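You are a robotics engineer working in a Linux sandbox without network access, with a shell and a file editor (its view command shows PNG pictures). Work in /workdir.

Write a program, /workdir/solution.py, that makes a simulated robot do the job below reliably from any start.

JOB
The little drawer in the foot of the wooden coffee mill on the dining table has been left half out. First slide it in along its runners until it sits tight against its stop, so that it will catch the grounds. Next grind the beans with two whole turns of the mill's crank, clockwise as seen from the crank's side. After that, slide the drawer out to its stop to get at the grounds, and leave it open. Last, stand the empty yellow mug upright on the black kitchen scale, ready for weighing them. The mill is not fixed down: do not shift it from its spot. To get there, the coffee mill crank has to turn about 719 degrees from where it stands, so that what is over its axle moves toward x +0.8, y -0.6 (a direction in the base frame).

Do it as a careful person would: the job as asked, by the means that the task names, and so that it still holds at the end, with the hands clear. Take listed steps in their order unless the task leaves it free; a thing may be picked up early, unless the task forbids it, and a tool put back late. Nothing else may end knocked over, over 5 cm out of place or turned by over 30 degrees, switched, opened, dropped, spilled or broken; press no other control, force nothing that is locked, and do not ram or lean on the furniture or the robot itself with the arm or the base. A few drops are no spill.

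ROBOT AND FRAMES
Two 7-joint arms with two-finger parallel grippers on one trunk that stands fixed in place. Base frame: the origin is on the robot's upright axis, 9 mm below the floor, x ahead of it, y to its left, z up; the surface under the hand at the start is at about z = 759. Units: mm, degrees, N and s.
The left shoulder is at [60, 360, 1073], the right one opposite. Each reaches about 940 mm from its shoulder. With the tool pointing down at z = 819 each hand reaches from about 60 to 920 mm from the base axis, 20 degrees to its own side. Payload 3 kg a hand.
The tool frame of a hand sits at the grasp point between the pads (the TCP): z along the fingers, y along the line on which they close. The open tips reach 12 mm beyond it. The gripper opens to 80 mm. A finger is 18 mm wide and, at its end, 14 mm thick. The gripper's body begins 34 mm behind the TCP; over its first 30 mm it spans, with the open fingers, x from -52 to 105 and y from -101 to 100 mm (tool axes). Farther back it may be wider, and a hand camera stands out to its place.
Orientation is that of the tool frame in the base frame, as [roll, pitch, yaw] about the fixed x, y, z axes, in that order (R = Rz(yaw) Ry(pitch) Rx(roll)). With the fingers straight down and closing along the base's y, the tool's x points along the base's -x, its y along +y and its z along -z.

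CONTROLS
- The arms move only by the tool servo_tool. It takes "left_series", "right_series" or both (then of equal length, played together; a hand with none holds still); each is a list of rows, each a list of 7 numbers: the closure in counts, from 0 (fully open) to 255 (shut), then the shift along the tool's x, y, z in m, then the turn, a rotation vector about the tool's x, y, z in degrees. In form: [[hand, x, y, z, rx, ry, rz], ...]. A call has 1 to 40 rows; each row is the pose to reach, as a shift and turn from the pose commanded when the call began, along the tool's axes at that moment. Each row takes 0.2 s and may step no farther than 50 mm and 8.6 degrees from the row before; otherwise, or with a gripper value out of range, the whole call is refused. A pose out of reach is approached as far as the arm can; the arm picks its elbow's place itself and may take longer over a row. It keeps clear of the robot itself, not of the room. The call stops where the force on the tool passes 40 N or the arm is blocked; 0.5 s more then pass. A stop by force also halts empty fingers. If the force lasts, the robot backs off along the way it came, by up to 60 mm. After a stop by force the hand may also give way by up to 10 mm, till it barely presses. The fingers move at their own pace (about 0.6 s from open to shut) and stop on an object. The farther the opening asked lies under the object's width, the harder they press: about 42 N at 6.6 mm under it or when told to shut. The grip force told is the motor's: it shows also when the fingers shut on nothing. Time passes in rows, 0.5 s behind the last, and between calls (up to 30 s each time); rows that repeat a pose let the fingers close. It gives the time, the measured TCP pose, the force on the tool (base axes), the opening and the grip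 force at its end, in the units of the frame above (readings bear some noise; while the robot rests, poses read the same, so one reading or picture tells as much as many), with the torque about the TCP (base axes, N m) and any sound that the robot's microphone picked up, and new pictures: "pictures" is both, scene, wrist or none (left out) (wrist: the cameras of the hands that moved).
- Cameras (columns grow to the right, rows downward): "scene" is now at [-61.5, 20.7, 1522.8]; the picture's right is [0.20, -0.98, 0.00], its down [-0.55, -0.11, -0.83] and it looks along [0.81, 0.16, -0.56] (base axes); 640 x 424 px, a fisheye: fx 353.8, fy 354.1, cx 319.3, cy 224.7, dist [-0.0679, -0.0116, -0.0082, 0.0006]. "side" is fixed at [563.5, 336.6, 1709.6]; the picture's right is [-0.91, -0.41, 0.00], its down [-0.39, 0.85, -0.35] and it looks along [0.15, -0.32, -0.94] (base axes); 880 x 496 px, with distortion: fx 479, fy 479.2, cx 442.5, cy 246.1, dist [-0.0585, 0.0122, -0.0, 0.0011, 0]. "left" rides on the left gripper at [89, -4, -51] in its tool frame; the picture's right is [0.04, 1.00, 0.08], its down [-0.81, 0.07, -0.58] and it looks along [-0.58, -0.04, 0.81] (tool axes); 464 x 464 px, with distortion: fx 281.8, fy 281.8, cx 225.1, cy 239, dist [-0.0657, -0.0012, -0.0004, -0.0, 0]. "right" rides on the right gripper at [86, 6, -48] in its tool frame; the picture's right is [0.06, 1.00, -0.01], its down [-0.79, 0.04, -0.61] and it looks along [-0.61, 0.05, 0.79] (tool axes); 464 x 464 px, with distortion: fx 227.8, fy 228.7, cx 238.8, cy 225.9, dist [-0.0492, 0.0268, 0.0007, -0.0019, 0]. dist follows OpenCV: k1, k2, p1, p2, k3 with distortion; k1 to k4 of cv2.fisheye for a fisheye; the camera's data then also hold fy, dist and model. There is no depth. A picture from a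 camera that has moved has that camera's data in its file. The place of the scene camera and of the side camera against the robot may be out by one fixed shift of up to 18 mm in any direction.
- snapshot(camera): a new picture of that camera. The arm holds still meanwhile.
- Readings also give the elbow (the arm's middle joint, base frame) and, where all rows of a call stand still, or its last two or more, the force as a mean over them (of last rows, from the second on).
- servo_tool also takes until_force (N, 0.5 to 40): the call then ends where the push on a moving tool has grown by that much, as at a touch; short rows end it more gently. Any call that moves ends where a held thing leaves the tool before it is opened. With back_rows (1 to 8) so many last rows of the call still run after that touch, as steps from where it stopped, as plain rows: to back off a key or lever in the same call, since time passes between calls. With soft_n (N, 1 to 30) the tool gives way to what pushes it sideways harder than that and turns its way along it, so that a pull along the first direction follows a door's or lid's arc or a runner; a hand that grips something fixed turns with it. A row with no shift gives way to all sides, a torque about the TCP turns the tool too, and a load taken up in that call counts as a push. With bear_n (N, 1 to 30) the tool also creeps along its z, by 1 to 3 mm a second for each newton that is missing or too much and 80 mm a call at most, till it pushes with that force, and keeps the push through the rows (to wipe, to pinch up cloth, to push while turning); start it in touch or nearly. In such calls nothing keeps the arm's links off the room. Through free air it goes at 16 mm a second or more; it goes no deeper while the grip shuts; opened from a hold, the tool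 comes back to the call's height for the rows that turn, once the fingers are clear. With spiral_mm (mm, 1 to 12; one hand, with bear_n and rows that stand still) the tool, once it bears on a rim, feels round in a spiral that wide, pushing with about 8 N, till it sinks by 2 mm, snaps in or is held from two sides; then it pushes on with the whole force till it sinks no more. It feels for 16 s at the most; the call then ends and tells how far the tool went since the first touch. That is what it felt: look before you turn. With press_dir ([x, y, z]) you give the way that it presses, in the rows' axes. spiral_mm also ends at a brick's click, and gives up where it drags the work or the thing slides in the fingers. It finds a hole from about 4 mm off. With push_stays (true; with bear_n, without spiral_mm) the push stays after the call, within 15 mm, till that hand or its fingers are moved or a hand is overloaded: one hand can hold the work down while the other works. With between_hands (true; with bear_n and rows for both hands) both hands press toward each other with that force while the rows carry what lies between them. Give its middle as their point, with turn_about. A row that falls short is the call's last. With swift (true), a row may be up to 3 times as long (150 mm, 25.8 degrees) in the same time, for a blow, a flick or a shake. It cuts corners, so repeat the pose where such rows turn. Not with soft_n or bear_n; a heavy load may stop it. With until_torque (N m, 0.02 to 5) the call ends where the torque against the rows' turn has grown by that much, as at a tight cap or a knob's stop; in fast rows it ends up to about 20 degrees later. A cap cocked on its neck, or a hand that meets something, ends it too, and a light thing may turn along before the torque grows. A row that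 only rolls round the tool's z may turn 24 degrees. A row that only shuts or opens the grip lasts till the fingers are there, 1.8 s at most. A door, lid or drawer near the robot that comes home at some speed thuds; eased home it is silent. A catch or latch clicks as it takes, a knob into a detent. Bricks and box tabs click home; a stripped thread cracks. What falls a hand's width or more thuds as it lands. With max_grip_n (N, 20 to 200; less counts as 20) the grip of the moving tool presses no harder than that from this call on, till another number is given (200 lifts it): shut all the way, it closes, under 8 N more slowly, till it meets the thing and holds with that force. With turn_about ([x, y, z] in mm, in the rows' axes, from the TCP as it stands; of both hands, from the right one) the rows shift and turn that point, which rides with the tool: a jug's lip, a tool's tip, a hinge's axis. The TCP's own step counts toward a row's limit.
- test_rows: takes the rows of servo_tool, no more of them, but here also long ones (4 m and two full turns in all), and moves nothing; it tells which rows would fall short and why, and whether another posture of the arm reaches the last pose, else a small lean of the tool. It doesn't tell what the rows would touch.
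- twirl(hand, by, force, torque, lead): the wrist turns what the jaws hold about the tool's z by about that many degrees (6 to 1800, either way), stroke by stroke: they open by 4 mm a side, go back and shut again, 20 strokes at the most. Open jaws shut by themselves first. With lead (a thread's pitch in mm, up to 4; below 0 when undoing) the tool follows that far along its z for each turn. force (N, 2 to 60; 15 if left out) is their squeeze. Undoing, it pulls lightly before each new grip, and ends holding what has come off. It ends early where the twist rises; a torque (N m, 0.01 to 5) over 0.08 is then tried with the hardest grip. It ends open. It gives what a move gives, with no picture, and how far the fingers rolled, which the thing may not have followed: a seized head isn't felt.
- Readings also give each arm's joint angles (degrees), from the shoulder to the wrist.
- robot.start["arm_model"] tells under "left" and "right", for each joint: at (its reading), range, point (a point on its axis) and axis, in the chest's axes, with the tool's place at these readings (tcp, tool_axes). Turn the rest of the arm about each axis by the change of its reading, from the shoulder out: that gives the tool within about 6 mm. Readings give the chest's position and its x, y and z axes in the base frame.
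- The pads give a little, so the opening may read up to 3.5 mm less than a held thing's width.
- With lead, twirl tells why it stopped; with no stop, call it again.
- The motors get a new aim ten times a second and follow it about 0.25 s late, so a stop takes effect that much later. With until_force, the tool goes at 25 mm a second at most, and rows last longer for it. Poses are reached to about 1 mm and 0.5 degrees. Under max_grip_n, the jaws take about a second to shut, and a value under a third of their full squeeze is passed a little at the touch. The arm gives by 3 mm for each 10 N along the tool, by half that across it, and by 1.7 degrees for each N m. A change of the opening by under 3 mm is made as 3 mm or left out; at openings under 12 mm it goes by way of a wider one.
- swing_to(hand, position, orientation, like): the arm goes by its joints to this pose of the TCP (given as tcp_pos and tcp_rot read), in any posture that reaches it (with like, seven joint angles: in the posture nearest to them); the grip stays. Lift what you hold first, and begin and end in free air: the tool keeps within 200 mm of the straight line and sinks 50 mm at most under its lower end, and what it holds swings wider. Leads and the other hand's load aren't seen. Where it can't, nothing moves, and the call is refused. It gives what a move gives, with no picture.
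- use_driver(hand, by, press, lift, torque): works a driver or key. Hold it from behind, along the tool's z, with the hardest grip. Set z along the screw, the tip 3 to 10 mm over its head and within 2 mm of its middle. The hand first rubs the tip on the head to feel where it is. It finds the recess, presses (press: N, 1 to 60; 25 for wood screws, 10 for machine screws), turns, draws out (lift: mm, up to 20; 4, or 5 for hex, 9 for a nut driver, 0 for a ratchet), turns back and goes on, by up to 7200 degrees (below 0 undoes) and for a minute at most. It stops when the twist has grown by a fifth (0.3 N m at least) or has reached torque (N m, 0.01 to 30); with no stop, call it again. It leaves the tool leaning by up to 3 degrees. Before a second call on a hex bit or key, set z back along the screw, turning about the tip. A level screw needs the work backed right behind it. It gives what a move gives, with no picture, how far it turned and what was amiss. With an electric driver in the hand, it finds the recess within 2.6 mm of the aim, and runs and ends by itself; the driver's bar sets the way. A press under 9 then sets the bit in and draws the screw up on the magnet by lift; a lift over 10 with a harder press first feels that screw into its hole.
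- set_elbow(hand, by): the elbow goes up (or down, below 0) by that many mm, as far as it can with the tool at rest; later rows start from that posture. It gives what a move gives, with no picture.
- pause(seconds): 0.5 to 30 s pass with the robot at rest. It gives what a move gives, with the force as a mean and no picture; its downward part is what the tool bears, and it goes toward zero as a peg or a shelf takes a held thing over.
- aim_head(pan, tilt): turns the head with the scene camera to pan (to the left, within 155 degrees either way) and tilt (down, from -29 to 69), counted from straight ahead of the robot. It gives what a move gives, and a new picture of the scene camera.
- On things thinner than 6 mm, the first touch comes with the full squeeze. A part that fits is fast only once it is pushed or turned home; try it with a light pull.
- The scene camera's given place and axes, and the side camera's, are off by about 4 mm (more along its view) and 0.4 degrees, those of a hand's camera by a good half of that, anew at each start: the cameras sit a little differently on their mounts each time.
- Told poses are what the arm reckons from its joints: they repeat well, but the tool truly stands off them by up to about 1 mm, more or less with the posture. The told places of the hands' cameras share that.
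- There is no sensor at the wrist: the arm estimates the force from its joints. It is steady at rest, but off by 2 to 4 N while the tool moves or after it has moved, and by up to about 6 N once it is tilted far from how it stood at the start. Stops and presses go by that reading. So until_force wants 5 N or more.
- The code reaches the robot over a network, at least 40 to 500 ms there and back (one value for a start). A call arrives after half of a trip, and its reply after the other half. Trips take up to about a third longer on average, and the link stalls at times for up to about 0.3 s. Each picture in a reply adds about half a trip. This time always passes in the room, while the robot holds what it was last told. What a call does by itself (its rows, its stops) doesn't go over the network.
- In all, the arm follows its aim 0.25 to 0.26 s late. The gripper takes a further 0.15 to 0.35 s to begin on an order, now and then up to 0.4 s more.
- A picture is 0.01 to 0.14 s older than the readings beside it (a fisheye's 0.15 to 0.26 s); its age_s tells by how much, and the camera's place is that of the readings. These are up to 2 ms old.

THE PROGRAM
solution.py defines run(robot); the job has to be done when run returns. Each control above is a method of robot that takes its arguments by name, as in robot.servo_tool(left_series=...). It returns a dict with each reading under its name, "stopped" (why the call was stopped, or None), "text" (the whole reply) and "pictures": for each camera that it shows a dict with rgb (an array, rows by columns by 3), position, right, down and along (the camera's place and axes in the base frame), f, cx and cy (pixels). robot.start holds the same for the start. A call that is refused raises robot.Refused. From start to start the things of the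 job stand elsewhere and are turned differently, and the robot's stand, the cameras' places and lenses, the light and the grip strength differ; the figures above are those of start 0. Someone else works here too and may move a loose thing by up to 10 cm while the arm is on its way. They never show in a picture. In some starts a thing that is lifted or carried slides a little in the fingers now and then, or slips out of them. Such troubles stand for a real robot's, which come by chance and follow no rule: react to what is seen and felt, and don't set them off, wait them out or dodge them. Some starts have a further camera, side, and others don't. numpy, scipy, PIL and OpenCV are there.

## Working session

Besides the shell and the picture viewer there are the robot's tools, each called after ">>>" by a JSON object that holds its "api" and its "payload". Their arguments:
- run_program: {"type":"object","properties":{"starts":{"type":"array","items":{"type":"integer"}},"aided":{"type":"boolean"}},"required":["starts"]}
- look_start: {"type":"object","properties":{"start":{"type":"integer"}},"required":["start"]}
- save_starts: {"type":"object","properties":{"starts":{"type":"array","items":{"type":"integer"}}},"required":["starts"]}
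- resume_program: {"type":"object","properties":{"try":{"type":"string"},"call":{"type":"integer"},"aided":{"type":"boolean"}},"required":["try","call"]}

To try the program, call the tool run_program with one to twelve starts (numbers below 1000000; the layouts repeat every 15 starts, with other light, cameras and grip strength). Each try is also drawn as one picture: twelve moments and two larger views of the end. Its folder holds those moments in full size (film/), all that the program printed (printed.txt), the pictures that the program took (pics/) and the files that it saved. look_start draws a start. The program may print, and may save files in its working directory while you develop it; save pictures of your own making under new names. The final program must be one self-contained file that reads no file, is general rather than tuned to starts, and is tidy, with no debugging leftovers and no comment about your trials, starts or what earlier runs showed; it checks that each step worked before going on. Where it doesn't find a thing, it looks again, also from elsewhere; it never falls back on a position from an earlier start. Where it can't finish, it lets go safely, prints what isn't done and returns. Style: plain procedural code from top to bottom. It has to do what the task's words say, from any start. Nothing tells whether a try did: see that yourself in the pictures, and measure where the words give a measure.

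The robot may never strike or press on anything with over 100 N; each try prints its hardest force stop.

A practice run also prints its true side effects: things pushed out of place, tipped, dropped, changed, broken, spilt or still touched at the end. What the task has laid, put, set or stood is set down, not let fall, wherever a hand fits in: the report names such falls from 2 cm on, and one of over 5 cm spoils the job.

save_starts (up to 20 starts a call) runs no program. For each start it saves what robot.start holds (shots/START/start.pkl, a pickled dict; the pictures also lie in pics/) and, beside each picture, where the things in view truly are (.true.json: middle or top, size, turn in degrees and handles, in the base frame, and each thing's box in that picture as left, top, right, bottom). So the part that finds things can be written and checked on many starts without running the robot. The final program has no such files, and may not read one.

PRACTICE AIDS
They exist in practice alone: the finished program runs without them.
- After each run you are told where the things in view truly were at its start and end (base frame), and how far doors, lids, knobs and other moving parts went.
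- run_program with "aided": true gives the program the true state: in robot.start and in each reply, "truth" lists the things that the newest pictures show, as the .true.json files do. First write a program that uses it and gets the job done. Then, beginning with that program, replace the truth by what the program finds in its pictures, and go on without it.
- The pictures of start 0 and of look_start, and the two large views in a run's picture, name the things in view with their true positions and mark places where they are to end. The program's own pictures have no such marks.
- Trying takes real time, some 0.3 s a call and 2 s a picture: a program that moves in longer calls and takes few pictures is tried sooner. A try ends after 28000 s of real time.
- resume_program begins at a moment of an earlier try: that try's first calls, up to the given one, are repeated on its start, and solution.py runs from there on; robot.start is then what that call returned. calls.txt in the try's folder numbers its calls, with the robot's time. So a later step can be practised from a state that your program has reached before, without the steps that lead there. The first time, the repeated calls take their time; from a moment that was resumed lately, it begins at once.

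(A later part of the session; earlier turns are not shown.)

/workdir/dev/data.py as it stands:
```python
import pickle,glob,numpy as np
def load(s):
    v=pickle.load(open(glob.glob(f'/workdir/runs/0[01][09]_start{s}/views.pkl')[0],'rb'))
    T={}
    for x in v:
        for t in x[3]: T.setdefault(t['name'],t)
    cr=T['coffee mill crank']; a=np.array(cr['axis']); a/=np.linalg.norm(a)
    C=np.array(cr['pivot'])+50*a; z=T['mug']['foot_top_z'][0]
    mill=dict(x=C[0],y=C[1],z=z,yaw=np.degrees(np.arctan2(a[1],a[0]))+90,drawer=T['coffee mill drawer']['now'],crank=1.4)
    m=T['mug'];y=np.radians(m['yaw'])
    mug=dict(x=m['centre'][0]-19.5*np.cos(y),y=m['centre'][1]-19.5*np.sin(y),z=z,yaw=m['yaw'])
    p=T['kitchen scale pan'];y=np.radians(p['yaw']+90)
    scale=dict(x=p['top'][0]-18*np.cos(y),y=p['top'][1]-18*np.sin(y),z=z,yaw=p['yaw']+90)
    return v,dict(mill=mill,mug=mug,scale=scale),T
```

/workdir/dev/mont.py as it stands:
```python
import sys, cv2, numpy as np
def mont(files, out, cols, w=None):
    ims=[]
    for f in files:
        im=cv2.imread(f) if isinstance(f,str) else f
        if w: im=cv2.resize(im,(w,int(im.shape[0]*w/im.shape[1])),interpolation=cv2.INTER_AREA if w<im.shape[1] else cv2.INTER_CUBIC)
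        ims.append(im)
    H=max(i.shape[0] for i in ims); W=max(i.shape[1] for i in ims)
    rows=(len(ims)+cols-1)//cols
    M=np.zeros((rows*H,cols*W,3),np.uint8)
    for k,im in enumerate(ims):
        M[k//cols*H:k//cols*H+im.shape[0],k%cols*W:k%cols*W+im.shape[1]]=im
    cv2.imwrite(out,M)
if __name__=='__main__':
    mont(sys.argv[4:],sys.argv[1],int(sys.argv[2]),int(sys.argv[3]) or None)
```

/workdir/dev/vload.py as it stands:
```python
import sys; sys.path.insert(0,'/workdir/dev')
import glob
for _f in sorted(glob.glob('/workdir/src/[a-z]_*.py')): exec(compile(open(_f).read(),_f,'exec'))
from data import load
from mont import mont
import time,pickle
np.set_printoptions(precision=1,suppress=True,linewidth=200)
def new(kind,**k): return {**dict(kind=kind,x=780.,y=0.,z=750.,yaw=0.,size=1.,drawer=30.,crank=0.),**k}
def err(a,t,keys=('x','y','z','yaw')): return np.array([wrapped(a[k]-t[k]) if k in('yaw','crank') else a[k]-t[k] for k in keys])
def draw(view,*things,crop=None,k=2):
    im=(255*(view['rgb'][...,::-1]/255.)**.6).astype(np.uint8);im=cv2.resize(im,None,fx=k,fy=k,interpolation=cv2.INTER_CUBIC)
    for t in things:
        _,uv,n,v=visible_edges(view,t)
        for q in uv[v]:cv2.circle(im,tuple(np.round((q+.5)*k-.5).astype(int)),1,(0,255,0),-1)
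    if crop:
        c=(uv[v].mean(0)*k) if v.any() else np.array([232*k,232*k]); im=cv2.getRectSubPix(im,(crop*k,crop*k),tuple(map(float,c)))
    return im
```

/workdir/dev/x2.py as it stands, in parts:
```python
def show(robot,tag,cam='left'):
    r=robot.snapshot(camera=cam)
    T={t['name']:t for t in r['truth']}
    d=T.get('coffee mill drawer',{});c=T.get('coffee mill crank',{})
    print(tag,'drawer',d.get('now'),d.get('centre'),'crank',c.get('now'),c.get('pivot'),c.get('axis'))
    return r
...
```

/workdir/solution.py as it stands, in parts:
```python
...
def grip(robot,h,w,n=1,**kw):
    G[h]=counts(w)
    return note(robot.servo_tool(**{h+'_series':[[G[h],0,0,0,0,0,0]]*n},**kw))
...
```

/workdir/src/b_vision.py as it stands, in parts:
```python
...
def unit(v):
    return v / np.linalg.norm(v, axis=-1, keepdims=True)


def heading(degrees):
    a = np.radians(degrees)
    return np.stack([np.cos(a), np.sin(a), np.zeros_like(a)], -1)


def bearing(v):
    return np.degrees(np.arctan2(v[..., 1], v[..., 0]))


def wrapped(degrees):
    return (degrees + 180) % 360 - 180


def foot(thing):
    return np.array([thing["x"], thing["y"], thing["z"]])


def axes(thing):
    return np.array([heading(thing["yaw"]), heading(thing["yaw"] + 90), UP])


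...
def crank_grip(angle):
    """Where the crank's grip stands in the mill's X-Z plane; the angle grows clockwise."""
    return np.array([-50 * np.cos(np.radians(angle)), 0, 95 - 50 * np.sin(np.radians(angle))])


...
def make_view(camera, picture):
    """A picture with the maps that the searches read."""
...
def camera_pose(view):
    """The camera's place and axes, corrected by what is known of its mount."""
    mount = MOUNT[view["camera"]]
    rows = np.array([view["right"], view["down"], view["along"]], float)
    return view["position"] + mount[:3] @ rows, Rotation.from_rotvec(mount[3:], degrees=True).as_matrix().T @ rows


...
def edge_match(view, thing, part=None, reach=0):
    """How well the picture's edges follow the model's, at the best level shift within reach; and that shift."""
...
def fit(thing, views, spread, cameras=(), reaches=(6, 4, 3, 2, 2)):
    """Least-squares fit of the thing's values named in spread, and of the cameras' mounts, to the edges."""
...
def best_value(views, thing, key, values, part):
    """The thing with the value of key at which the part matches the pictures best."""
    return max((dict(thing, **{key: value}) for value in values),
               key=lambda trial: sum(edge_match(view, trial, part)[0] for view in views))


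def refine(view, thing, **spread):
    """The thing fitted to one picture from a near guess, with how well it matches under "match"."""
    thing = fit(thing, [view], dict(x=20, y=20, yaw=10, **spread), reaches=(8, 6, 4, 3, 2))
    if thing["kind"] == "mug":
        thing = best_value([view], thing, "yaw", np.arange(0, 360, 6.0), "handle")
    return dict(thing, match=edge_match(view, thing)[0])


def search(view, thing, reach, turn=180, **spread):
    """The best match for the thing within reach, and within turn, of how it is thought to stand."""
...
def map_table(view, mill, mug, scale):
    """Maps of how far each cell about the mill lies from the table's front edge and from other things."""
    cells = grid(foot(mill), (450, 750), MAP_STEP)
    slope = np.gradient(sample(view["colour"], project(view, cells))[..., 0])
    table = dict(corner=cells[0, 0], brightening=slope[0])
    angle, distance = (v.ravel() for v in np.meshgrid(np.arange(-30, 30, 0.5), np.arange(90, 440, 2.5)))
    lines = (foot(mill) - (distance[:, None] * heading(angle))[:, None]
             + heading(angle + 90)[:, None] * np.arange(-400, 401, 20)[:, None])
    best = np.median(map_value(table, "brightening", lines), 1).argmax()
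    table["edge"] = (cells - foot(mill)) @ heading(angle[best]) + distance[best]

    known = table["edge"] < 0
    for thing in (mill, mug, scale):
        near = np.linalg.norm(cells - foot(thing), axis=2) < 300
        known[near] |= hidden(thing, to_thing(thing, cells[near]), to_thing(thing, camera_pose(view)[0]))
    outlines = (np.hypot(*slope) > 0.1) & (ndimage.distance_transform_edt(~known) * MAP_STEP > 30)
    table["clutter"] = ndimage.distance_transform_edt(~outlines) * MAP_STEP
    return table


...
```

```bash
cd /workdir; python3 - <<'E'
s=open('src/b_vision.py').read()
s=s.replace('''    outlines = (np.hypot(*slope) > 0.1) & (ndimage.distance_transform_edt(~known) * MAP_STEP > 30)
''','''    apart = ndimage.distance_transform_edt(~known) * MAP_STEP
    outlines = (apart > 30) & (np.hypot(*slope) > np.where(apart < 70, 0.22, 0.1))  # shadows lie close to things
''')
open('src/b_vision.py','w').write(s)
E
cat > src/a_head.py <<'E'
"""Shut the coffee mill's drawer, crank two turns, open the drawer, stand the mug on the scale.

The mill, the mug and the scale are found by fitting wire models to the pictures. Each has its own
frame: the origin lies on the table under its middle and Z points up. The mill's X is the way its
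drawer comes out and its Y the crank's side; the mug's X points to its handle; the scale's X points
away from its display. Units are mm, degrees and N.
"""
import cv2
import numpy as np
from scipy import ndimage
from scipy.spatial.transform import Rotation

UP = np.array([0.0, 0.0, 1.0])
SHOULDER = {"left": np.array([60.0, 360.0, 1073.0]), "right": np.array([60.0, -360.0, 1073.0])}
PARKED = {"left": np.array([450.0, 480.0, 1100.0]), "right": np.array([450.0, -480.0, 1100.0])}
TABLE_GUESS = 750.0
MOUNT_SPREAD = (1.7, 1.7, 2.3, 0.22, 0.22, 0.22)
MAP_STEP = 5
DRAWER_TRAVEL = 65
GOOD_MATCH = {"mill": 0.29, "mug": 0.32, "scale": 0.45}

READINGS = {}
OPENING = {"left": 80.0, "right": 80.0}
LENS = {}
MOUNT = {camera: np.zeros(6) for camera in ("left", "right", "scene")}
WORLD = {}

E
cat > src/c_motion.py <<'E'


# ---------------------------------------------------------------- moving the hands

def note(reply):
    READINGS.update(reply)
    return reply


def pose(hand):
    turn = Rotation.from_euler("xyz", READINGS[hand + "_tcp_rot"], degrees=True)
    return np.array(READINGS[hand + "_tcp_pos"], float), turn.as_matrix()


def tool(azimuth, tilt):
    """Tool axes: the fingers point down and lean by tilt toward azimuth, the camera trails behind them."""
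    t, ahead = np.radians(tilt), heading(azimuth)
    x, z = -ahead * np.cos(t) - UP * np.sin(t), ahead * np.sin(t) - UP * np.cos(t)
    return np.column_stack([x, np.cross(z, x), z])


def hand_points(hand, turn, opening):
    """Points on the hand, from its TCP: fingers, body, the box behind it and the camera."""
    def block(xs, ys, zs):
        return np.stack(np.meshgrid(xs, ys, zs), -1).reshape(-1, 3)

    half = opening / 2
    points = [block((-9, 9), (-y, y), z) for y, z in ((half + 14, 12), (half + 30, -12), (half + 50, -28))]
    points += [block((-22, 22), np.linspace(-102, 102, 9), (-35, -70)), block(-52, (-22, 22), (-45, -86)),
               block(55, (-20, 20), -55), LENS[hand][0] + block((-12, 12), (-22, 22), 7),
               LENS[hand][0] + block(22, (-22, 22), -10)]
    return np.vstack(points) @ turn.T


def spare_reach(hand, points, turn):
    """How much farther the wrist could go from the shoulder with the TCP at these points."""
    arm = points - 207 * turn[:, 2] - SHOULDER[hand]
    along = arm @ turn[:, 2]
    return 705 - np.hypot(along, np.sqrt((arm ** 2).sum(-1) - along ** 2) - 88)


def servo(robot, hand, steps, **options):
    closure = 255 * (1 - OPENING[hand] / 80)
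    rows = [[float(value) for value in (closure, *step)] for step in steps]
    return note(robot.servo_tool(**{hand + "_series": rows}, **options))["stopped"]


def set_opening(robot, hand, opening):
    OPENING[hand] = opening
    servo(robot, hand, np.zeros((1, 6)))


def follow(robot, hand, points, turn=None, step=40.0, **options):
    """Go in straight lines through the points, at most step mm a row. Gives why it stopped short, if it did."""
    here, now = pose(hand)
    poses = [(here, now)]
    for point in points:
        start, start_turn = poses[-1]
        swing = Rotation.from_matrix(start_turn.T @ (now if turn is None else turn)).as_rotvec()
        rows = int(max(np.linalg.norm(point - start) / step, np.degrees(np.linalg.norm(swing)) / 7.5)) + 1
        poses += [(start + (point - start) * share, start_turn @ Rotation.from_rotvec(swing * share).as_matrix())
                  for share in np.arange(1, rows + 1) / rows]
    for first in range(0, len(poses) - 1, 40):
        origin, frame = poses[first]
        steps = [(*((point - origin) @ frame / 1000), *Rotation.from_matrix(frame.T @ aim).as_rotvec(degrees=True))
                 for point, aim in poses[first + 1:first + 41]]
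        stopped = servo(robot, hand, steps, **options)
        if stopped:
            return stopped
    return None


def go(robot, hand, points, turn=None, step=40.0, **options):
    """Like follow, for ways on which nothing should be met."""
    stopped = follow(robot, hand, points, turn, step, **options)
    if not stopped and np.linalg.norm(pose(hand)[0] - points[-1]) > 3:
        stopped = follow(robot, hand, points[-1:], turn, step, **options)
    if stopped or np.linalg.norm(pose(hand)[0] - points[-1]) > 8:
        raise RuntimeError(f"the {hand} hand didn't get where it should ({stopped or 'out of reach'})")


def travel(robot, hand, point, turn):
    """Go to the point over the top of the things on the table."""
    here = pose(hand)[0]
    above = WORLD["mill"]["z"] + 240
    if here[2] < above - 5:
        go(robot, hand, [np.append(here[:2], above)])
    go(robot, hand, [np.append(point[:2], max(point[2], above))], turn)
    if point[2] < above:
        go(robot, hand, [point], turn, step=20)


def park(robot, *hands):
    for hand in hands:
        if np.linalg.norm(pose(hand)[0] - PARKED[hand]) > 10:
            travel(robot, hand, PARKED[hand], tool(0, 0))


# ---------------------------------------------------------------- looking

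def look(robot, camera):
    return make_view(camera, robot.snapshot(camera=camera)["pictures"][camera])


def look_at(robot, hand, target, azimuth, tilt, distance):
    """A picture from the hand's camera that has the target clear of the fingers."""
    place, along = LENS[hand]
    turn = tool(azimuth, tilt)
    point = target - turn @ (place + distance * unit(along + [0.16, 0, 0.11]))
    point += min(spare_reach(hand, point, turn), 0) * 1.2 * unit((point - SHOULDER[hand]) * [1, 1, 0])
    travel(robot, hand, point, turn)
    return look(robot, hand)


def find_with_head(robot, *kinds):
    """Search the whole table for the things, turning the head if need be. Gives the last picture."""
    park(robot, "left", "right")
    for pan, tilt in ((0, 40), (-25, 45), (25, 45), (0, 55), (0, 30)):
        robot.aim_head(pan=pan, tilt=tilt)
        view = look(robot, "scene")
        for kind in kinds:
            found = search(view, dict(WORLD[kind], x=750.0, y=0.0), (350, 650))
            if found["match"] > GOOD_MATCH[kind]:
                WORLD[kind] = found
                kinds = [other for other in kinds if other != kind]
        if not kinds:
            return view
    raise RuntimeError("can't find the " + " or the ".join(kinds))


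def sight(view, kind):
    """Update the thing from a hand's picture, searching round about if it has been moved. Tells if it is seen."""
    found = refine(view, WORLD[kind])
    if found["match"] < GOOD_MATCH[kind] + 0.1:
        found = search(view, WORLD[kind], 140, 45)
    if found["match"] > GOOD_MATCH[kind]:
        WORLD[kind] = found
    return found["match"] > GOOD_MATCH[kind]


def locate(robot, hand, kind):
    """Look at the mug or the scale from above with a hand, and with the head if it isn't there."""
    for _ in range(2):
        target = foot(WORLD[kind]) + 50 * UP
        if sight(look_at(robot, hand, target, bearing(target - SHOULDER[hand]), 5, 330), kind):
            return
        find_with_head(robot, kind)
    raise RuntimeError(f"can't see the {kind} from close by")


def measure_mill(robot):
    """Fit the mill, and the mounts of both hands' cameras, to three pictures from each hand."""
    views = []
    for hand, facing, side in (("left", -180, -1), ("right", -90, 1)):
        for swing, tilt, distance in ((-10, 10, 330), (-35, 15, 260), (15, 30, 260)):
            mill = WORLD["mill"]
            views.append(look_at(robot, hand, foot(mill) + 85 * UP, mill["yaw"] + facing + side * swing, tilt, distance))
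            if len(views) == 1:
                WORLD["mill"] = search(views[0], mill, 140, 30, z=8)
        park(robot, hand)
    mill = fit(WORLD["mill"], views, dict(x=20, y=20, z=20, yaw=5), reaches=(12, 9, 6, 4, 3))
    mill = best_value(views, mill, "drawer", np.arange(0, DRAWER_TRAVEL + 1, 2.0), "drawer")
    mill = best_value(views, mill, "crank", np.arange(-180, 180, 4.0), "crank")
    mill = fit(mill, views, dict(x=20, y=20, z=20, yaw=5, drawer=5, crank=5, size=0.03), ("left", "right"))
    matches = [edge_match(view, mill)[0] for view in views]
    DBG("measure", np.round(matches, 2), mill=mill)
    if min(matches) < GOOD_MATCH["mill"]:
        raise RuntimeError("the hands' pictures of the mill don't agree")
    WORLD.update(mill=mill, views=views)


def survey(robot):
    """Find everything, measure the mill and the table's height, and map the free table."""
    view = find_with_head(robot, "mill", "mug", "scale")
    rough = dict(WORLD)
    measure_mill(robot)
    height, eye = WORLD["mill"]["z"], view["position"]
    seen = {kind: eye + (foot(rough[kind]) - eye) * (eye[2] - height) / (eye[2] - rough[kind]["z"])
            for kind in ("mill", "mug", "scale")}
    correction = foot(WORLD["mill"]) - seen["mill"]
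    if np.linalg.norm(correction) > 45:
        raise RuntimeError("the mill was moved while it was being measured")
    MOUNT["scene"][:3] = camera_pose(view)[1] @ correction
    for kind in ("mug", "scale"):
        WORLD[kind].update(zip("xyz", seen[kind] + correction))
    WORLD["table"] = map_table(view, WORLD["mill"], WORLD["mug"], WORLD["scale"])
E
cat > src/d_mill.py <<'E'


# ---------------------------------------------------------------- working the mill

def mill_tool(facing, tilt):
    """Tool axes for a hand that faces this way in the mill's frame."""
    return tool(WORLD["mill"]["yaw"] + facing, tilt)


def at_mill(points):
    """Points of a hand's way, from the mill's frame (in true mm) into the base frame."""
    return foot(WORLD["mill"]) + np.asarray(points, float) @ axes(WORLD["mill"])


def read_mill(view, part, values):
    """Update the mill from the picture and give the place of its drawer or the angle of its crank."""
    mill = best_value([view], WORLD["mill"], part, values, part)
    WORLD["mill"] = mill
    if not sight(view, "mill"):
        raise RuntimeError("the mill isn't where it stood")
    mill = best_value([view], WORLD["mill"], part, values, part)
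    mill = fit(mill, [view], {"x": 3, "y": 3, "yaw": 3, part: 5}, reaches=(3, 2, 2))
    DBG("read " + part, round(edge_match(view, mill)[0], 2), round(edge_match(view, mill, part)[0], 2), mill=mill)
    WORLD["mill"] = mill
    return mill[part]


def read_drawer(robot):
    view = look_at(robot, "left", at_mill([95, 0, 60]), WORLD["mill"]["yaw"] - 180, 15, 270)
    return read_mill(view, "drawer", np.arange(-2, DRAWER_TRAVEL + 3, 1.0))


def hold_way(hand):
    """Tool axes and way by which shut fingers come down on a corner of the mill's top, beside the funnel."""
    size = WORLD["mill"]["size"]
    way = np.array([44, -38, 125.7]) * size + [[60, -22, 90], [16, -6, 25], [0, 0, 21]]
    return (mill_tool(160, 40), way) if hand == "left" else (mill_tool(-70, 40), way[:, [1, 0, 2]])


def hold_mill(robot, hand):
    """Press the mill down on the table with this hand until let_go_of_mill."""
    set_opening(robot, hand, 0)
    turn, way = hold_way(hand)
    travel(robot, hand, at_mill(way[0]), turn)
    go(robot, hand, at_mill(way[1:]), turn, step=12)
    WORLD["holder"] = hand
    servo(robot, hand, np.zeros((10, 6)), bear_n=25, push_stays=True, press_dir=(-UP @ turn).tolist())
    DBG("hold", hand, np.round(READINGS[hand + "_ft_force"]), hand=hand)


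def let_go_of_mill(robot):
    hand = WORLD.pop("holder", None)
    if hand:
        turn, way = hold_way(hand)
        follow(robot, hand, [pose(hand)[0] + 12 * UP], step=4)
        go(robot, hand, at_mill(way[1::-1]), turn, step=15)
        park(robot, hand)


def knob_way(out, tilt):
    """Where the TCP stands when the fingers' foremost edge is at the end of the knob, with the drawer this far out."""
    t = np.radians(tilt)
    edge = np.array([9 * np.cos(t) + 12 * np.sin(t), 0, 12 * np.cos(t) - 9 * np.sin(t) - 1])
    return np.array([71.2 + out, 0, 34.3]) * WORLD["mill"]["size"] + edge


def shut_drawer(robot):
    hold_mill(robot, "right")
    for _ in range(3):
        out = read_drawer(robot)
        if out < 2 and _:
            break
        set_opening(robot, "left", 0)
        turn = mill_tool(180, 28)
        travel(robot, "left", at_mill(knob_way(out + 14, 28)), turn)
        follow(robot, "left", at_mill([knob_way(7, 28)]), turn, step=5, until_force=25)
        stopped = follow(robot, "left", at_mill([knob_way(-5, 28)]), turn, step=1, until_force=8)
        DBG("pushed", stopped, np.round(READINGS["left_ft_force"]), hand="left")
        go(robot, "left", at_mill([knob_way(25, 28), knob_way(100, 28) + 70 * UP]), turn, step=15)
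    else:
        raise RuntimeError("the drawer doesn't go in")
    let_go_of_mill(robot)


def open_drawer(robot):
    hold_mill(robot, "right")
    for _ in range(4):
        out = read_drawer(robot)
        if out > DRAWER_TRAVEL - 2.5 and _:
            break
        set_opening(robot, "left", 30)
        turn, bite = mill_tool(180, 31), min(10 + max(out, 0), 16)
        travel(robot, "left", at_mill(knob_way(out + 10, 31)), turn)
        follow(robot, "left", at_mill([knob_way(out - bite, 31)]), turn, step=4, until_force=10)
        set_opening(robot, "left", 0)
        DBG("gripped", READINGS["left_width"], np.round(READINGS["left_ft_force"]), hand="left")
        if READINGS["left_width"] > 4:
            here, outward = pose("left")[0], axes(WORLD["mill"])[0] * WORLD["mill"]["size"]
            follow(robot, "left", [here + outward * max(DRAWER_TRAVEL - 6 - out, 0)], step=5, until_force=25)
            stopped = follow(robot, "left", [here + outward * (DRAWER_TRAVEL + 5 - out)], step=1, until_force=8)
            DBG("pulled", stopped, READINGS["left_width"], np.round(READINGS["left_ft_force"]), hand="left")
        set_opening(robot, "left", 30)
        go(robot, "left", [pose("left")[0] - 40 * turn[:, 2]], step=10)
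    else:
        raise RuntimeError("the drawer doesn't come out")
    let_go_of_mill(robot)


def pushing(angle, gap=0):
    """Where the TCP stands when the shut fingertips, coming from behind, are this gap short of the crank's grip."""
    size = WORLD["mill"]["size"]
    sideways, downward, apart = np.sin(np.radians(angle)), max(np.cos(np.radians(angle)), 0), 8.5 * size + gap
    return (crank_grip(angle) + [0, 85, 0]) * size + [-apart * sideways - 14 * np.tanh(sideways / 0.3), 0,
                                                      apart * downward + 4 + 11 * np.tanh(downward / 0.3)]


def lifting(angle, gap=0):
    """Where the TCP stands when the crank's grip lies this gap over the floor of the hollow between the shut fingers."""
    return (crank_grip(angle) + [0, 86, 0]) * WORLD["mill"]["size"] - (20 + gap) * UP


def crank_stroke(angle, goal):
    """The next stroke from this angle: the hand's way in, round and out, and the angle at which it ends.

    The grip doesn't spin on its pin, so it is never clamped: the fingers push it down and round,
    and lift it through the rising part of the turn, where they can't get behind it.
    """
    phase = (angle - 115) % 360 + 115
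    place, end = (lifting, 255) if phase < 240 else (pushing, 490)
    end = min(angle + end - phase, goal)
    clear = np.array([0, 27, 0])
    return ([place(angle, 6) + clear, place(angle, 6)],
            [place(a) for a in np.linspace(angle, end, int((end - angle) / 5) + 2)],
            [place(end, 5), place(end, 5) + clear], end)


def read_crank(robot, low):
    """The crank's angle, counted on from low."""
    view = look_at(robot, "right", at_mill([0, 60, 85]), WORLD["mill"]["yaw"] - 90, 30, 230)
    return read_mill(view, "crank", np.arange(low, low + 360, 3.0))


def grind(robot):
    hold_mill(robot, "left")
    set_opening(robot, "right", 0)
    angle = read_crank(robot, WORLD["mill"]["crank"] - 50)
    goal = WORLD.setdefault("crank_goal", angle + 723)
    for _ in range(12):
        if angle > goal - 3:
            break
        way_in, way_round, way_out, end = crank_stroke(angle, goal)
        turn = mill_tool(-90, 32)
        travel(robot, "right", at_mill(way_in[0]), turn)
        stopped = follow(robot, "right", at_mill(way_in), turn, step=6, until_force=15)
        stopped = stopped or follow(robot, "right", at_mill(way_round), turn, step=7, until_force=25)
        DBG("stroke", end, stopped, np.round(READINGS["right_ft_force"]), hand="right")
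        go(robot, "right", at_mill(way_out), turn, step=8)
        angle = read_crank(robot, angle - 50)
    else:
        raise RuntimeError("the crank doesn't get round")
    park(robot, "right")
    let_go_of_mill(robot)
E
cat > src/z_run.py <<'E'


def run(robot):
    note(robot.start)
    for hand in ("left", "right"):
        picture, (point, turn) = robot.start["pictures"][hand], pose(hand)
        LENS[hand] = (picture["position"] - point) @ turn, picture["along"] @ turn
    for kind in ("mill", "mug", "scale"):
        WORLD[kind] = dict(kind=kind, x=0.0, y=0.0, z=TABLE_GUESS, yaw=0.0, size=1.0, drawer=DRAWER_TRAVEL / 2, crank=0.0)
    survey(robot)
    shut_drawer(robot)
    grind(robot)
    open_drawer(robot)
    park(robot, "left", "right")
E
cat > dev/dbg.py <<'E'


# ---- development only
import pickle as _pk
_T={};_R={};_V=[]
def _true(kind):
    if kind=='mill' and 'coffee mill crank' in _T:
        c=_T['coffee mill crank'];a=unit(np.array(c['axis']));C=np.array(c['pivot'])+50*a-95*UP
        return dict(x=C[0],y=C[1],z=C[2],yaw=bearing(a)+90,crank=c['now'],drawer=_T.get('coffee mill drawer',{}).get('now',0),size=1)
    if kind=='mug' and 'mug' in _T:
        m=_T['mug'];C=np.array(m['centre'])-19.5*heading(m['yaw']);return dict(x=C[0],y=C[1],z=m['foot_top_z'][0],yaw=m['yaw'],size=1,tilt=m['tilt'])
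    if kind=='scale' and 'kitchen scale pan' in _T:
        m=_T['kitchen scale pan'];C=np.array(m['top'])-18*heading(m['yaw']+90);return dict(x=C[0],y=C[1],z=C[2]-18,yaw=m['yaw']+90,size=1)
def DBG(*a,hand=None,**things):
    out=[f"{READINGS.get('time',0):.0f}s",*a]
    for kind,t in things.items():
        keys=['x','y','z','yaw']+(['drawer','crank'] if kind=='mill' else []);tr=_true(kind)
        out.append(' '.join(f"{k}={t[k]:.1f}"+(f"({wrapped(t[k]-tr[k]):+.1f})" if tr else '') for k in keys)+f" size={t['size']:.3f}"+(f" tilt={tr['tilt']}" if tr and 'tilt' in tr else ''))
    if hand:
        m=_true('mill') or WORLD['mill'];out.append('tcp '+str(np.round((pose(hand)[0]-foot(m))@axes(m).T,1)))
    print(*out)
_look=look
def look(robot,camera):
    r=robot.snapshot(camera=camera)
    _T.update({t['name']:t for t in r.get('truth') or []})
    _V.append((camera,r['pictures'][camera],{k:dict(WORLD[k]) for k in('mill','mug','scale')},{k:_true(k) for k in('mill','mug','scale')},{k:v.copy() for k,v in MOUNT.items()},None if camera=='scene' else pose(camera)))
    return make_view(camera,r['pictures'][camera])
_run=run
def run(robot):
    try:_run(robot)
    finally:_pk.dump(_V,open('views.pkl','wb'))
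E
cat > dev/build.sh <<'E'
#!/bin/sh
# build.sh dev|final
cd /workdir
if [ "$1" = final ]; then cat src/[a-z]_*.py | grep -v '^ *DBG(' > solution.py; else cat src/[a-z]_*.py dev/dbg.py $2 > solution.py; fi
python3 -m py_compile solution.py && wc -l solution.py; rm -rf __pycache__
E
chmod +x dev/build.sh; dev/build.sh dev; echo 'def DBG(*a,**k): pass' >> dev/vload.py; df -h /workdir | tail -1
```

```text
747 solution.py
/dev/vda        252G  1.6G   80G   2% /
```

>>> {"api": "run_program", "payload": {"starts": [12,4], "aided": true}}

```text
start 12: the program ran to its end; ended at 284 s after 138 calls; force stops 0; side effects: none; picture: runs/011_start12/film.png
truly, at the start (base frame, mm): coffee mill drawer middle [805.0, 70.0, 768.0], slid to 34.0 (shut 0.0, open 65.0); coffee mill crank middle [822.0, -32.0, 835.0], turned to 1.4 degrees (shut 0.0, open 360.0); mug middle [841.0, -281.0, 786.0], turned -137.0 degrees; kitchen scale pan top [768.0, 336.0, 758.0], turned -92.0 degrees; kitchen scale tare button middle [662.0, 286.0, 759.0], slid to -0.0 (shut 0.0, open 2.0); kitchen scale middle [750.0, 337.0, 749.0], turned -92.0 degrees; coffee mill middle [838.0, 44.0, 826.0], turned -129.0 degrees
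truly, at the end (base frame, mm): coffee mill drawer middle [782.0, 89.0, 768.0], slid to 65.0 (shut 0.0, open 65.0); coffee mill crank middle [823.0, -33.0, 832.0], turned to 725.1 degrees (shut 0.0, open 360.0); mug middle [841.0, -281.0, 786.0], turned -137.0 degrees; kitchen scale pan top [768.0, 336.0, 758.0], turned -92.0 degrees; kitchen scale tare button middle [662.0, 286.0, 759.0], slid to -0.0 (shut 0.0, open 2.0)
truly, parts that move: coffee mill drawer slides from 0 (shut) to 65 (open) mm: 34 at the start, 0 to 65 on the way, 65 at the end; coffee mill crank turns from 0 (shut) to 360 (open) degrees: 1.4 at the start, 1.4 to 725.1 on the way, 725.1 at the end; kitchen scale tare button slides from 0 (shut) to 2 (open) mm: -0 at the start, -0 to -0 on the way, -0 at the end; spray bottle trigger turns from 0 (shut) to 20 (open) degrees: -0 at the start, -0 to -0 on the way, -0 at the end
42s measure [0.56 0.52 0.61 0.54 0.51 0.55] x=837.5(+0.0) y=44.1(+1.2) z=743.0(+3.0) yaw=140.9(-0.1) drawer=33.8(-0.2) crank=1.2(-0.2) size=0.995
59s hold right [-7. -1. 24.] tcp [-38.3  42.8 141.3]
64s read drawer 0.53 0.44 x=836.1(-1.3) y=44.8(+1.9) z=743.0(+3.0) yaw=140.9(-0.2) drawer=33.3(-0.7) crank=1.2(-0.4) size=0.995
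77s pushed stopped in row 13 (left hand): the force on the tool changed by as much as was asked; the commanded pose now lies on the row's line, as far along as the tool got [ 2. -1.  1.] tcp [85.5 -1.3 42.1]
84s read drawer 0.5 0.39 x=837.2(-1.2) y=44.6(+1.7) z=743.0(+3.0) yaw=141.0(-0.1) drawer=-1.5(-1.5) crank=1.2(-1.0) size=0.995
105s hold left [-3. -2. 26.] tcp [ 45.2 -39.2 143. ]
111s read crank 0.56 0.44 x=838.3(-0.1) y=43.1(+1.2) z=743.0(+3.0) yaw=140.9(-0.2) drawer=-1.5(-1.5) crank=4.1(+1.6) size=0.995
125s stroke 130.0 None [ 0. -2. -0.] tcp [11.8 83.1 62.3]
131s read crank 0.58 0.43 x=838.4(+0.0) y=43.2(+1.3) z=743.0(+3.0) yaw=141.3(+0.2) drawer=-1.5(-1.5) crank=132.0(-0.0) size=0.995
146s stroke 254.99999999999997 None [-2.  2. -3.] tcp [ 13.2  83.9 124.8]
151s read crank 0.58 0.45 x=838.5(+0.1) y=43.2(+1.3) z=743.0(+3.0) yaw=141.0(-0.0) drawer=-1.5(-1.5) crank=253.4(-0.3) size=0.995
170s stroke 490.0 None [-0. -0.  1.] tcp [11.4 83.2 63.5]
176s read crank 0.58 0.42 x=838.3(-0.1) y=42.9(+1.0) z=743.0(+3.0) yaw=141.2(+0.1) drawer=-1.5(-1.5) crank=491.0(+0.3) size=0.995
190s stroke 615.0 None [-4.  1. -4.] tcp [ 13.9  84.8 125. ]
195s read crank 0.59 0.44 x=838.6(+0.2) y=42.9(+1.0) z=743.0(+3.0) yaw=140.9(-0.2) drawer=-1.5(-1.5) crank=614.6(+0.0) size=0.995
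208s stroke 727.0653311441807 None [-2.  1.  2.] tcp [-54.6  83.8 114.8]
214s read crank 0.57 0.43 x=839.1(+0.6) y=43.5(+1.6) z=743.0(+3.0) yaw=140.9(-0.2) drawer=-1.5(-1.5) crank=725.7(+0.8) size=0.995
241s hold right [-10.  -1.  25.] tcp [-38.3  42.1 141.2]
247s read drawer 0.5 0.39 x=837.1(-1.3) y=44.0(+2.1) z=743.0(+3.0) yaw=140.9(-0.1) drawer=-1.0(-1.0) crank=725.7(+0.7) size=0.995
257s gripped 12.9 [ 2. -1. -1.] tcp [75.7 -1.1 42.5]
263s pulled stopped in row 10 (left hand): the force on the tool changed by as much as was asked; the commanded pose now lies on the row's line, as far along as the tool got 12.9 [-0. -3.  1.] tcp [140.9  -0.8  42. ]
270s read drawer 0.53 0.53 x=837.0(-1.5) y=43.7(+1.8) z=743.0(+3.0) yaw=140.8(-0.3) drawer=64.8(-0.2) crank=725.7(+0.6) size=0.995

start 4: the program ran to its end; ended at 245 s after 129 calls; force stops 0; side effects: none; picture: runs/011_start4/film.png
truly, at the start (base frame, mm): coffee mill drawer middle [731.0, 19.0, 784.0], slid to 30.0 (shut 0.0, open 65.0); coffee mill crank middle [729.0, -82.0, 850.0], turned to 1.4 degrees (shut 0.0, open 360.0); mug middle [809.0, -279.0, 802.0], turned -152.0 degrees; kitchen scale pan top [746.0, 293.0, 774.0], turned -81.0 degrees; kitchen scale tare button middle [652.0, 223.0, 775.0], slid to -0.0 (shut 0.0, open 2.0); kitchen scale middle [729.0, 290.0, 765.0], turned -81.0 degrees; coffee mill middle [757.0, -10.0, 842.0], turned -137.0 degrees; chess rook middle [682.0, -483.0, 792.0], turned -170.0 degrees; chess knight middle [726.0, -475.0, 795.0], turned -170.0 degrees; spray bottle trigger middle [908.0, 431.0, 981.0], turned to -0.0 degrees (shut 0.0, open 20.0); chess bishop middle [771.0, -468.0, 798.0], turned -170.0 degrees; spray bottle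 middle [872.0, 438.0, 891.0], turned 169.0 degrees; chess pawn middle [690.0, -527.0, 789.0], turned 100.0 degrees; chess queen middle [815.0, -460.0, 802.0], turned -170.0 degrees; chess pawn middle [734.0, -520.0, 789.0], turned 100.0 degrees
truly, at the end (base frame, mm): coffee mill drawer middle [707.0, 44.0, 784.0], slid to 65.0 (shut 0.0, open 65.0); coffee mill crank middle [730.0, -82.0, 849.0], turned to 723.3 degrees (shut 0.0, open 360.0); mug middle [809.0, -279.0, 802.0], turned -152.0 degrees; kitchen scale pan top [746.0, 293.0, 774.0], turned -81.0 degrees; chess rook middle [682.0, -483.0, 792.0], turned -170.0 degrees; chess pawn middle [690.0, -527.0, 789.0], turned 100.0 degrees; chess knight middle [726.0, -475.0, 795.0], turned -170.0 degrees; chess pawn middle [734.0, -520.0, 789.0], turned 100.0 degrees; chess bishop middle [771.0, -468.0, 798.0], turned -170.0 degrees
truly, parts that move: coffee mill drawer slides from 0 (shut) to 65 (open) mm: 30 at the start, -0 to 65 on the way, 65 at the end; coffee mill crank turns from 0 (shut) to 360 (open) degrees: 1.4 at the start, 1.4 to 723.3 on the way, 723.3 at the end; kitchen scale tare button slides from 0 (shut) to 2 (open) mm: -0 at the start, -0 to -0 on the way, -0 at the end; spray bottle trigger turns from 0 (shut) to 20 (open) degrees: -0 at the start, -0 to -0 on the way, -0 at the end
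34s measure [0.46 0.48 0.6  0.43 0.49 0.48] x=756.2(+0.4) y=-9.3(+0.8) z=757.9(+1.9) yaw=132.6(+0.0) drawer=29.6(-0.4) crank=1.5(+0.1) size=0.994
51s hold right [-6. -1. 25.] tcp [-37.5  42.9 141.1]
55s read drawer 0.53 0.44 x=755.4(-0.4) y=-8.2(+1.9) z=757.9(+1.9) yaw=132.4(-0.2) drawer=29.9(-0.1) crank=1.5(-0.0) size=0.994
66s pushed stopped in row 13 (left hand): the force on the tool changed by as much as was asked; the commanded pose now lies on the row's line, as far along as the tool got [-0.  2.  0.] tcp [85.4 -1.7 41.1]
71s read drawer 0.48 0.38 x=755.4(-0.4) y=-8.0(+2.2) z=757.9(+1.9) yaw=132.5(-0.1) drawer=-1.3(-1.3) crank=1.5(-0.5) size=0.994
89s hold left [-7.  2. 26.] tcp [ 46.2 -39.4 142.3]
94s read crank 0.47 0.37 x=756.2(+0.4) y=-9.6(+0.5) z=757.9(+1.9) yaw=132.4(-0.1) drawer=-1.3(-1.3) crank=1.9(-0.4) size=0.994
107s stroke 130.0 None [ 1. -3. -0.] tcp [11.5 84.8 62.2]
113s read crank 0.47 0.26 x=756.1(+0.3) y=-9.9(+0.3) z=757.9(+1.9) yaw=132.9(+0.3) drawer=-1.3(-1.3) crank=132.4(-0.3) size=0.994
126s stroke 255.00000000000003 None [-1. -0. -4.] tcp [ 13.   84.8 123.9]
131s read crank 0.51 0.43 x=755.6(-0.2) y=-10.1(+0.0) z=757.9(+1.9) yaw=132.4(-0.2) drawer=-1.3(-1.3) crank=253.3(+0.2) size=0.994
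148s stroke 490.0 None [ 3. -4.  0.] tcp [11.4 84.  62.1]
153s read crank 0.47 0.27 x=756.0(+0.2) y=-10.0(+0.1) z=757.9(+1.9) yaw=132.6(-0.0) drawer=-1.3(-1.3) crank=492.1(-0.6) size=0.994
166s stroke 615.0 None [-2.  1.  1.] tcp [ 12.5  84.4 123.8]
170s read crank 0.5 0.43 x=755.4(-0.4) y=-10.3(-0.1) z=757.9(+1.9) yaw=132.6(+0.0) drawer=-1.3(-1.3) crank=612.8(+0.1) size=0.994
182s stroke 724.904501435564 None [-0. -2.  3.] tcp [-54.1  84.7 116. ]
187s read crank 0.46 0.34 x=756.3(+0.5) y=-9.7(+0.5) z=757.9(+1.9) yaw=132.5(-0.1) drawer=-1.3(-1.3) crank=723.7(+0.6) size=0.994
210s hold right [-5. -2. 24.] tcp [-38.1  42.7 140.6]
214s read drawer 0.45 0.41 x=753.7(-3.1) y=-6.1(+4.1) z=757.9(+1.9) yaw=132.7(+0.1) drawer=-1.6(-1.6) crank=723.7(+0.6) size=0.994
223s gripped 12.6 [2. 2. 1.] tcp [78.9 -0.2 41.1]
229s pulled stopped in row 8 (left hand): the force on the tool changed by as much as was asked; the commanded pose now lies on the row's line, as far along as the tool got 12.6 [ 0. -0.  3.] tcp [ 1.437e+02 -1.000e-01  4.170e+01]
234s read drawer 0.47 0.5 x=753.2(-2.4) y=-5.6(+4.4) z=757.9(+1.9) yaw=133.0(+0.1) drawer=62.8(-2.2) crank=723.7(+0.5) size=0.994
```

```bash
cd /workdir; cat > dev/show.py <<'E'
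from vload import *
# show.py run kind cols idx...
V=pickle.load(open(glob.glob(f'/workdir/runs/{sys.argv[1]}/views.pkl')[0],'rb'));kind=sys.argv[2];o=[]
if len(sys.argv)<5: print([(i,v[0]) for i,v in enumerate(V)]);sys.exit()
for i in map(int,sys.argv[4:]):
    i%=len(V);cam,pic,W,T,M,P=V[i];nx=V[min(i+1,len(V)-1)]
    for k in M: MOUNT[k][:]=nx[4][k]
    v=make_view(cam,pic)
    o.append(draw(v,nx[2][kind],crop=260) if kind!='none' else draw(v,k=1))
mont(o,'/workdir/dev/m1.png',int(sys.argv[3]))
E
python3 dev/show.py 011_start4 mill 3 -2 -1 -6
```

```text
(no output)
```

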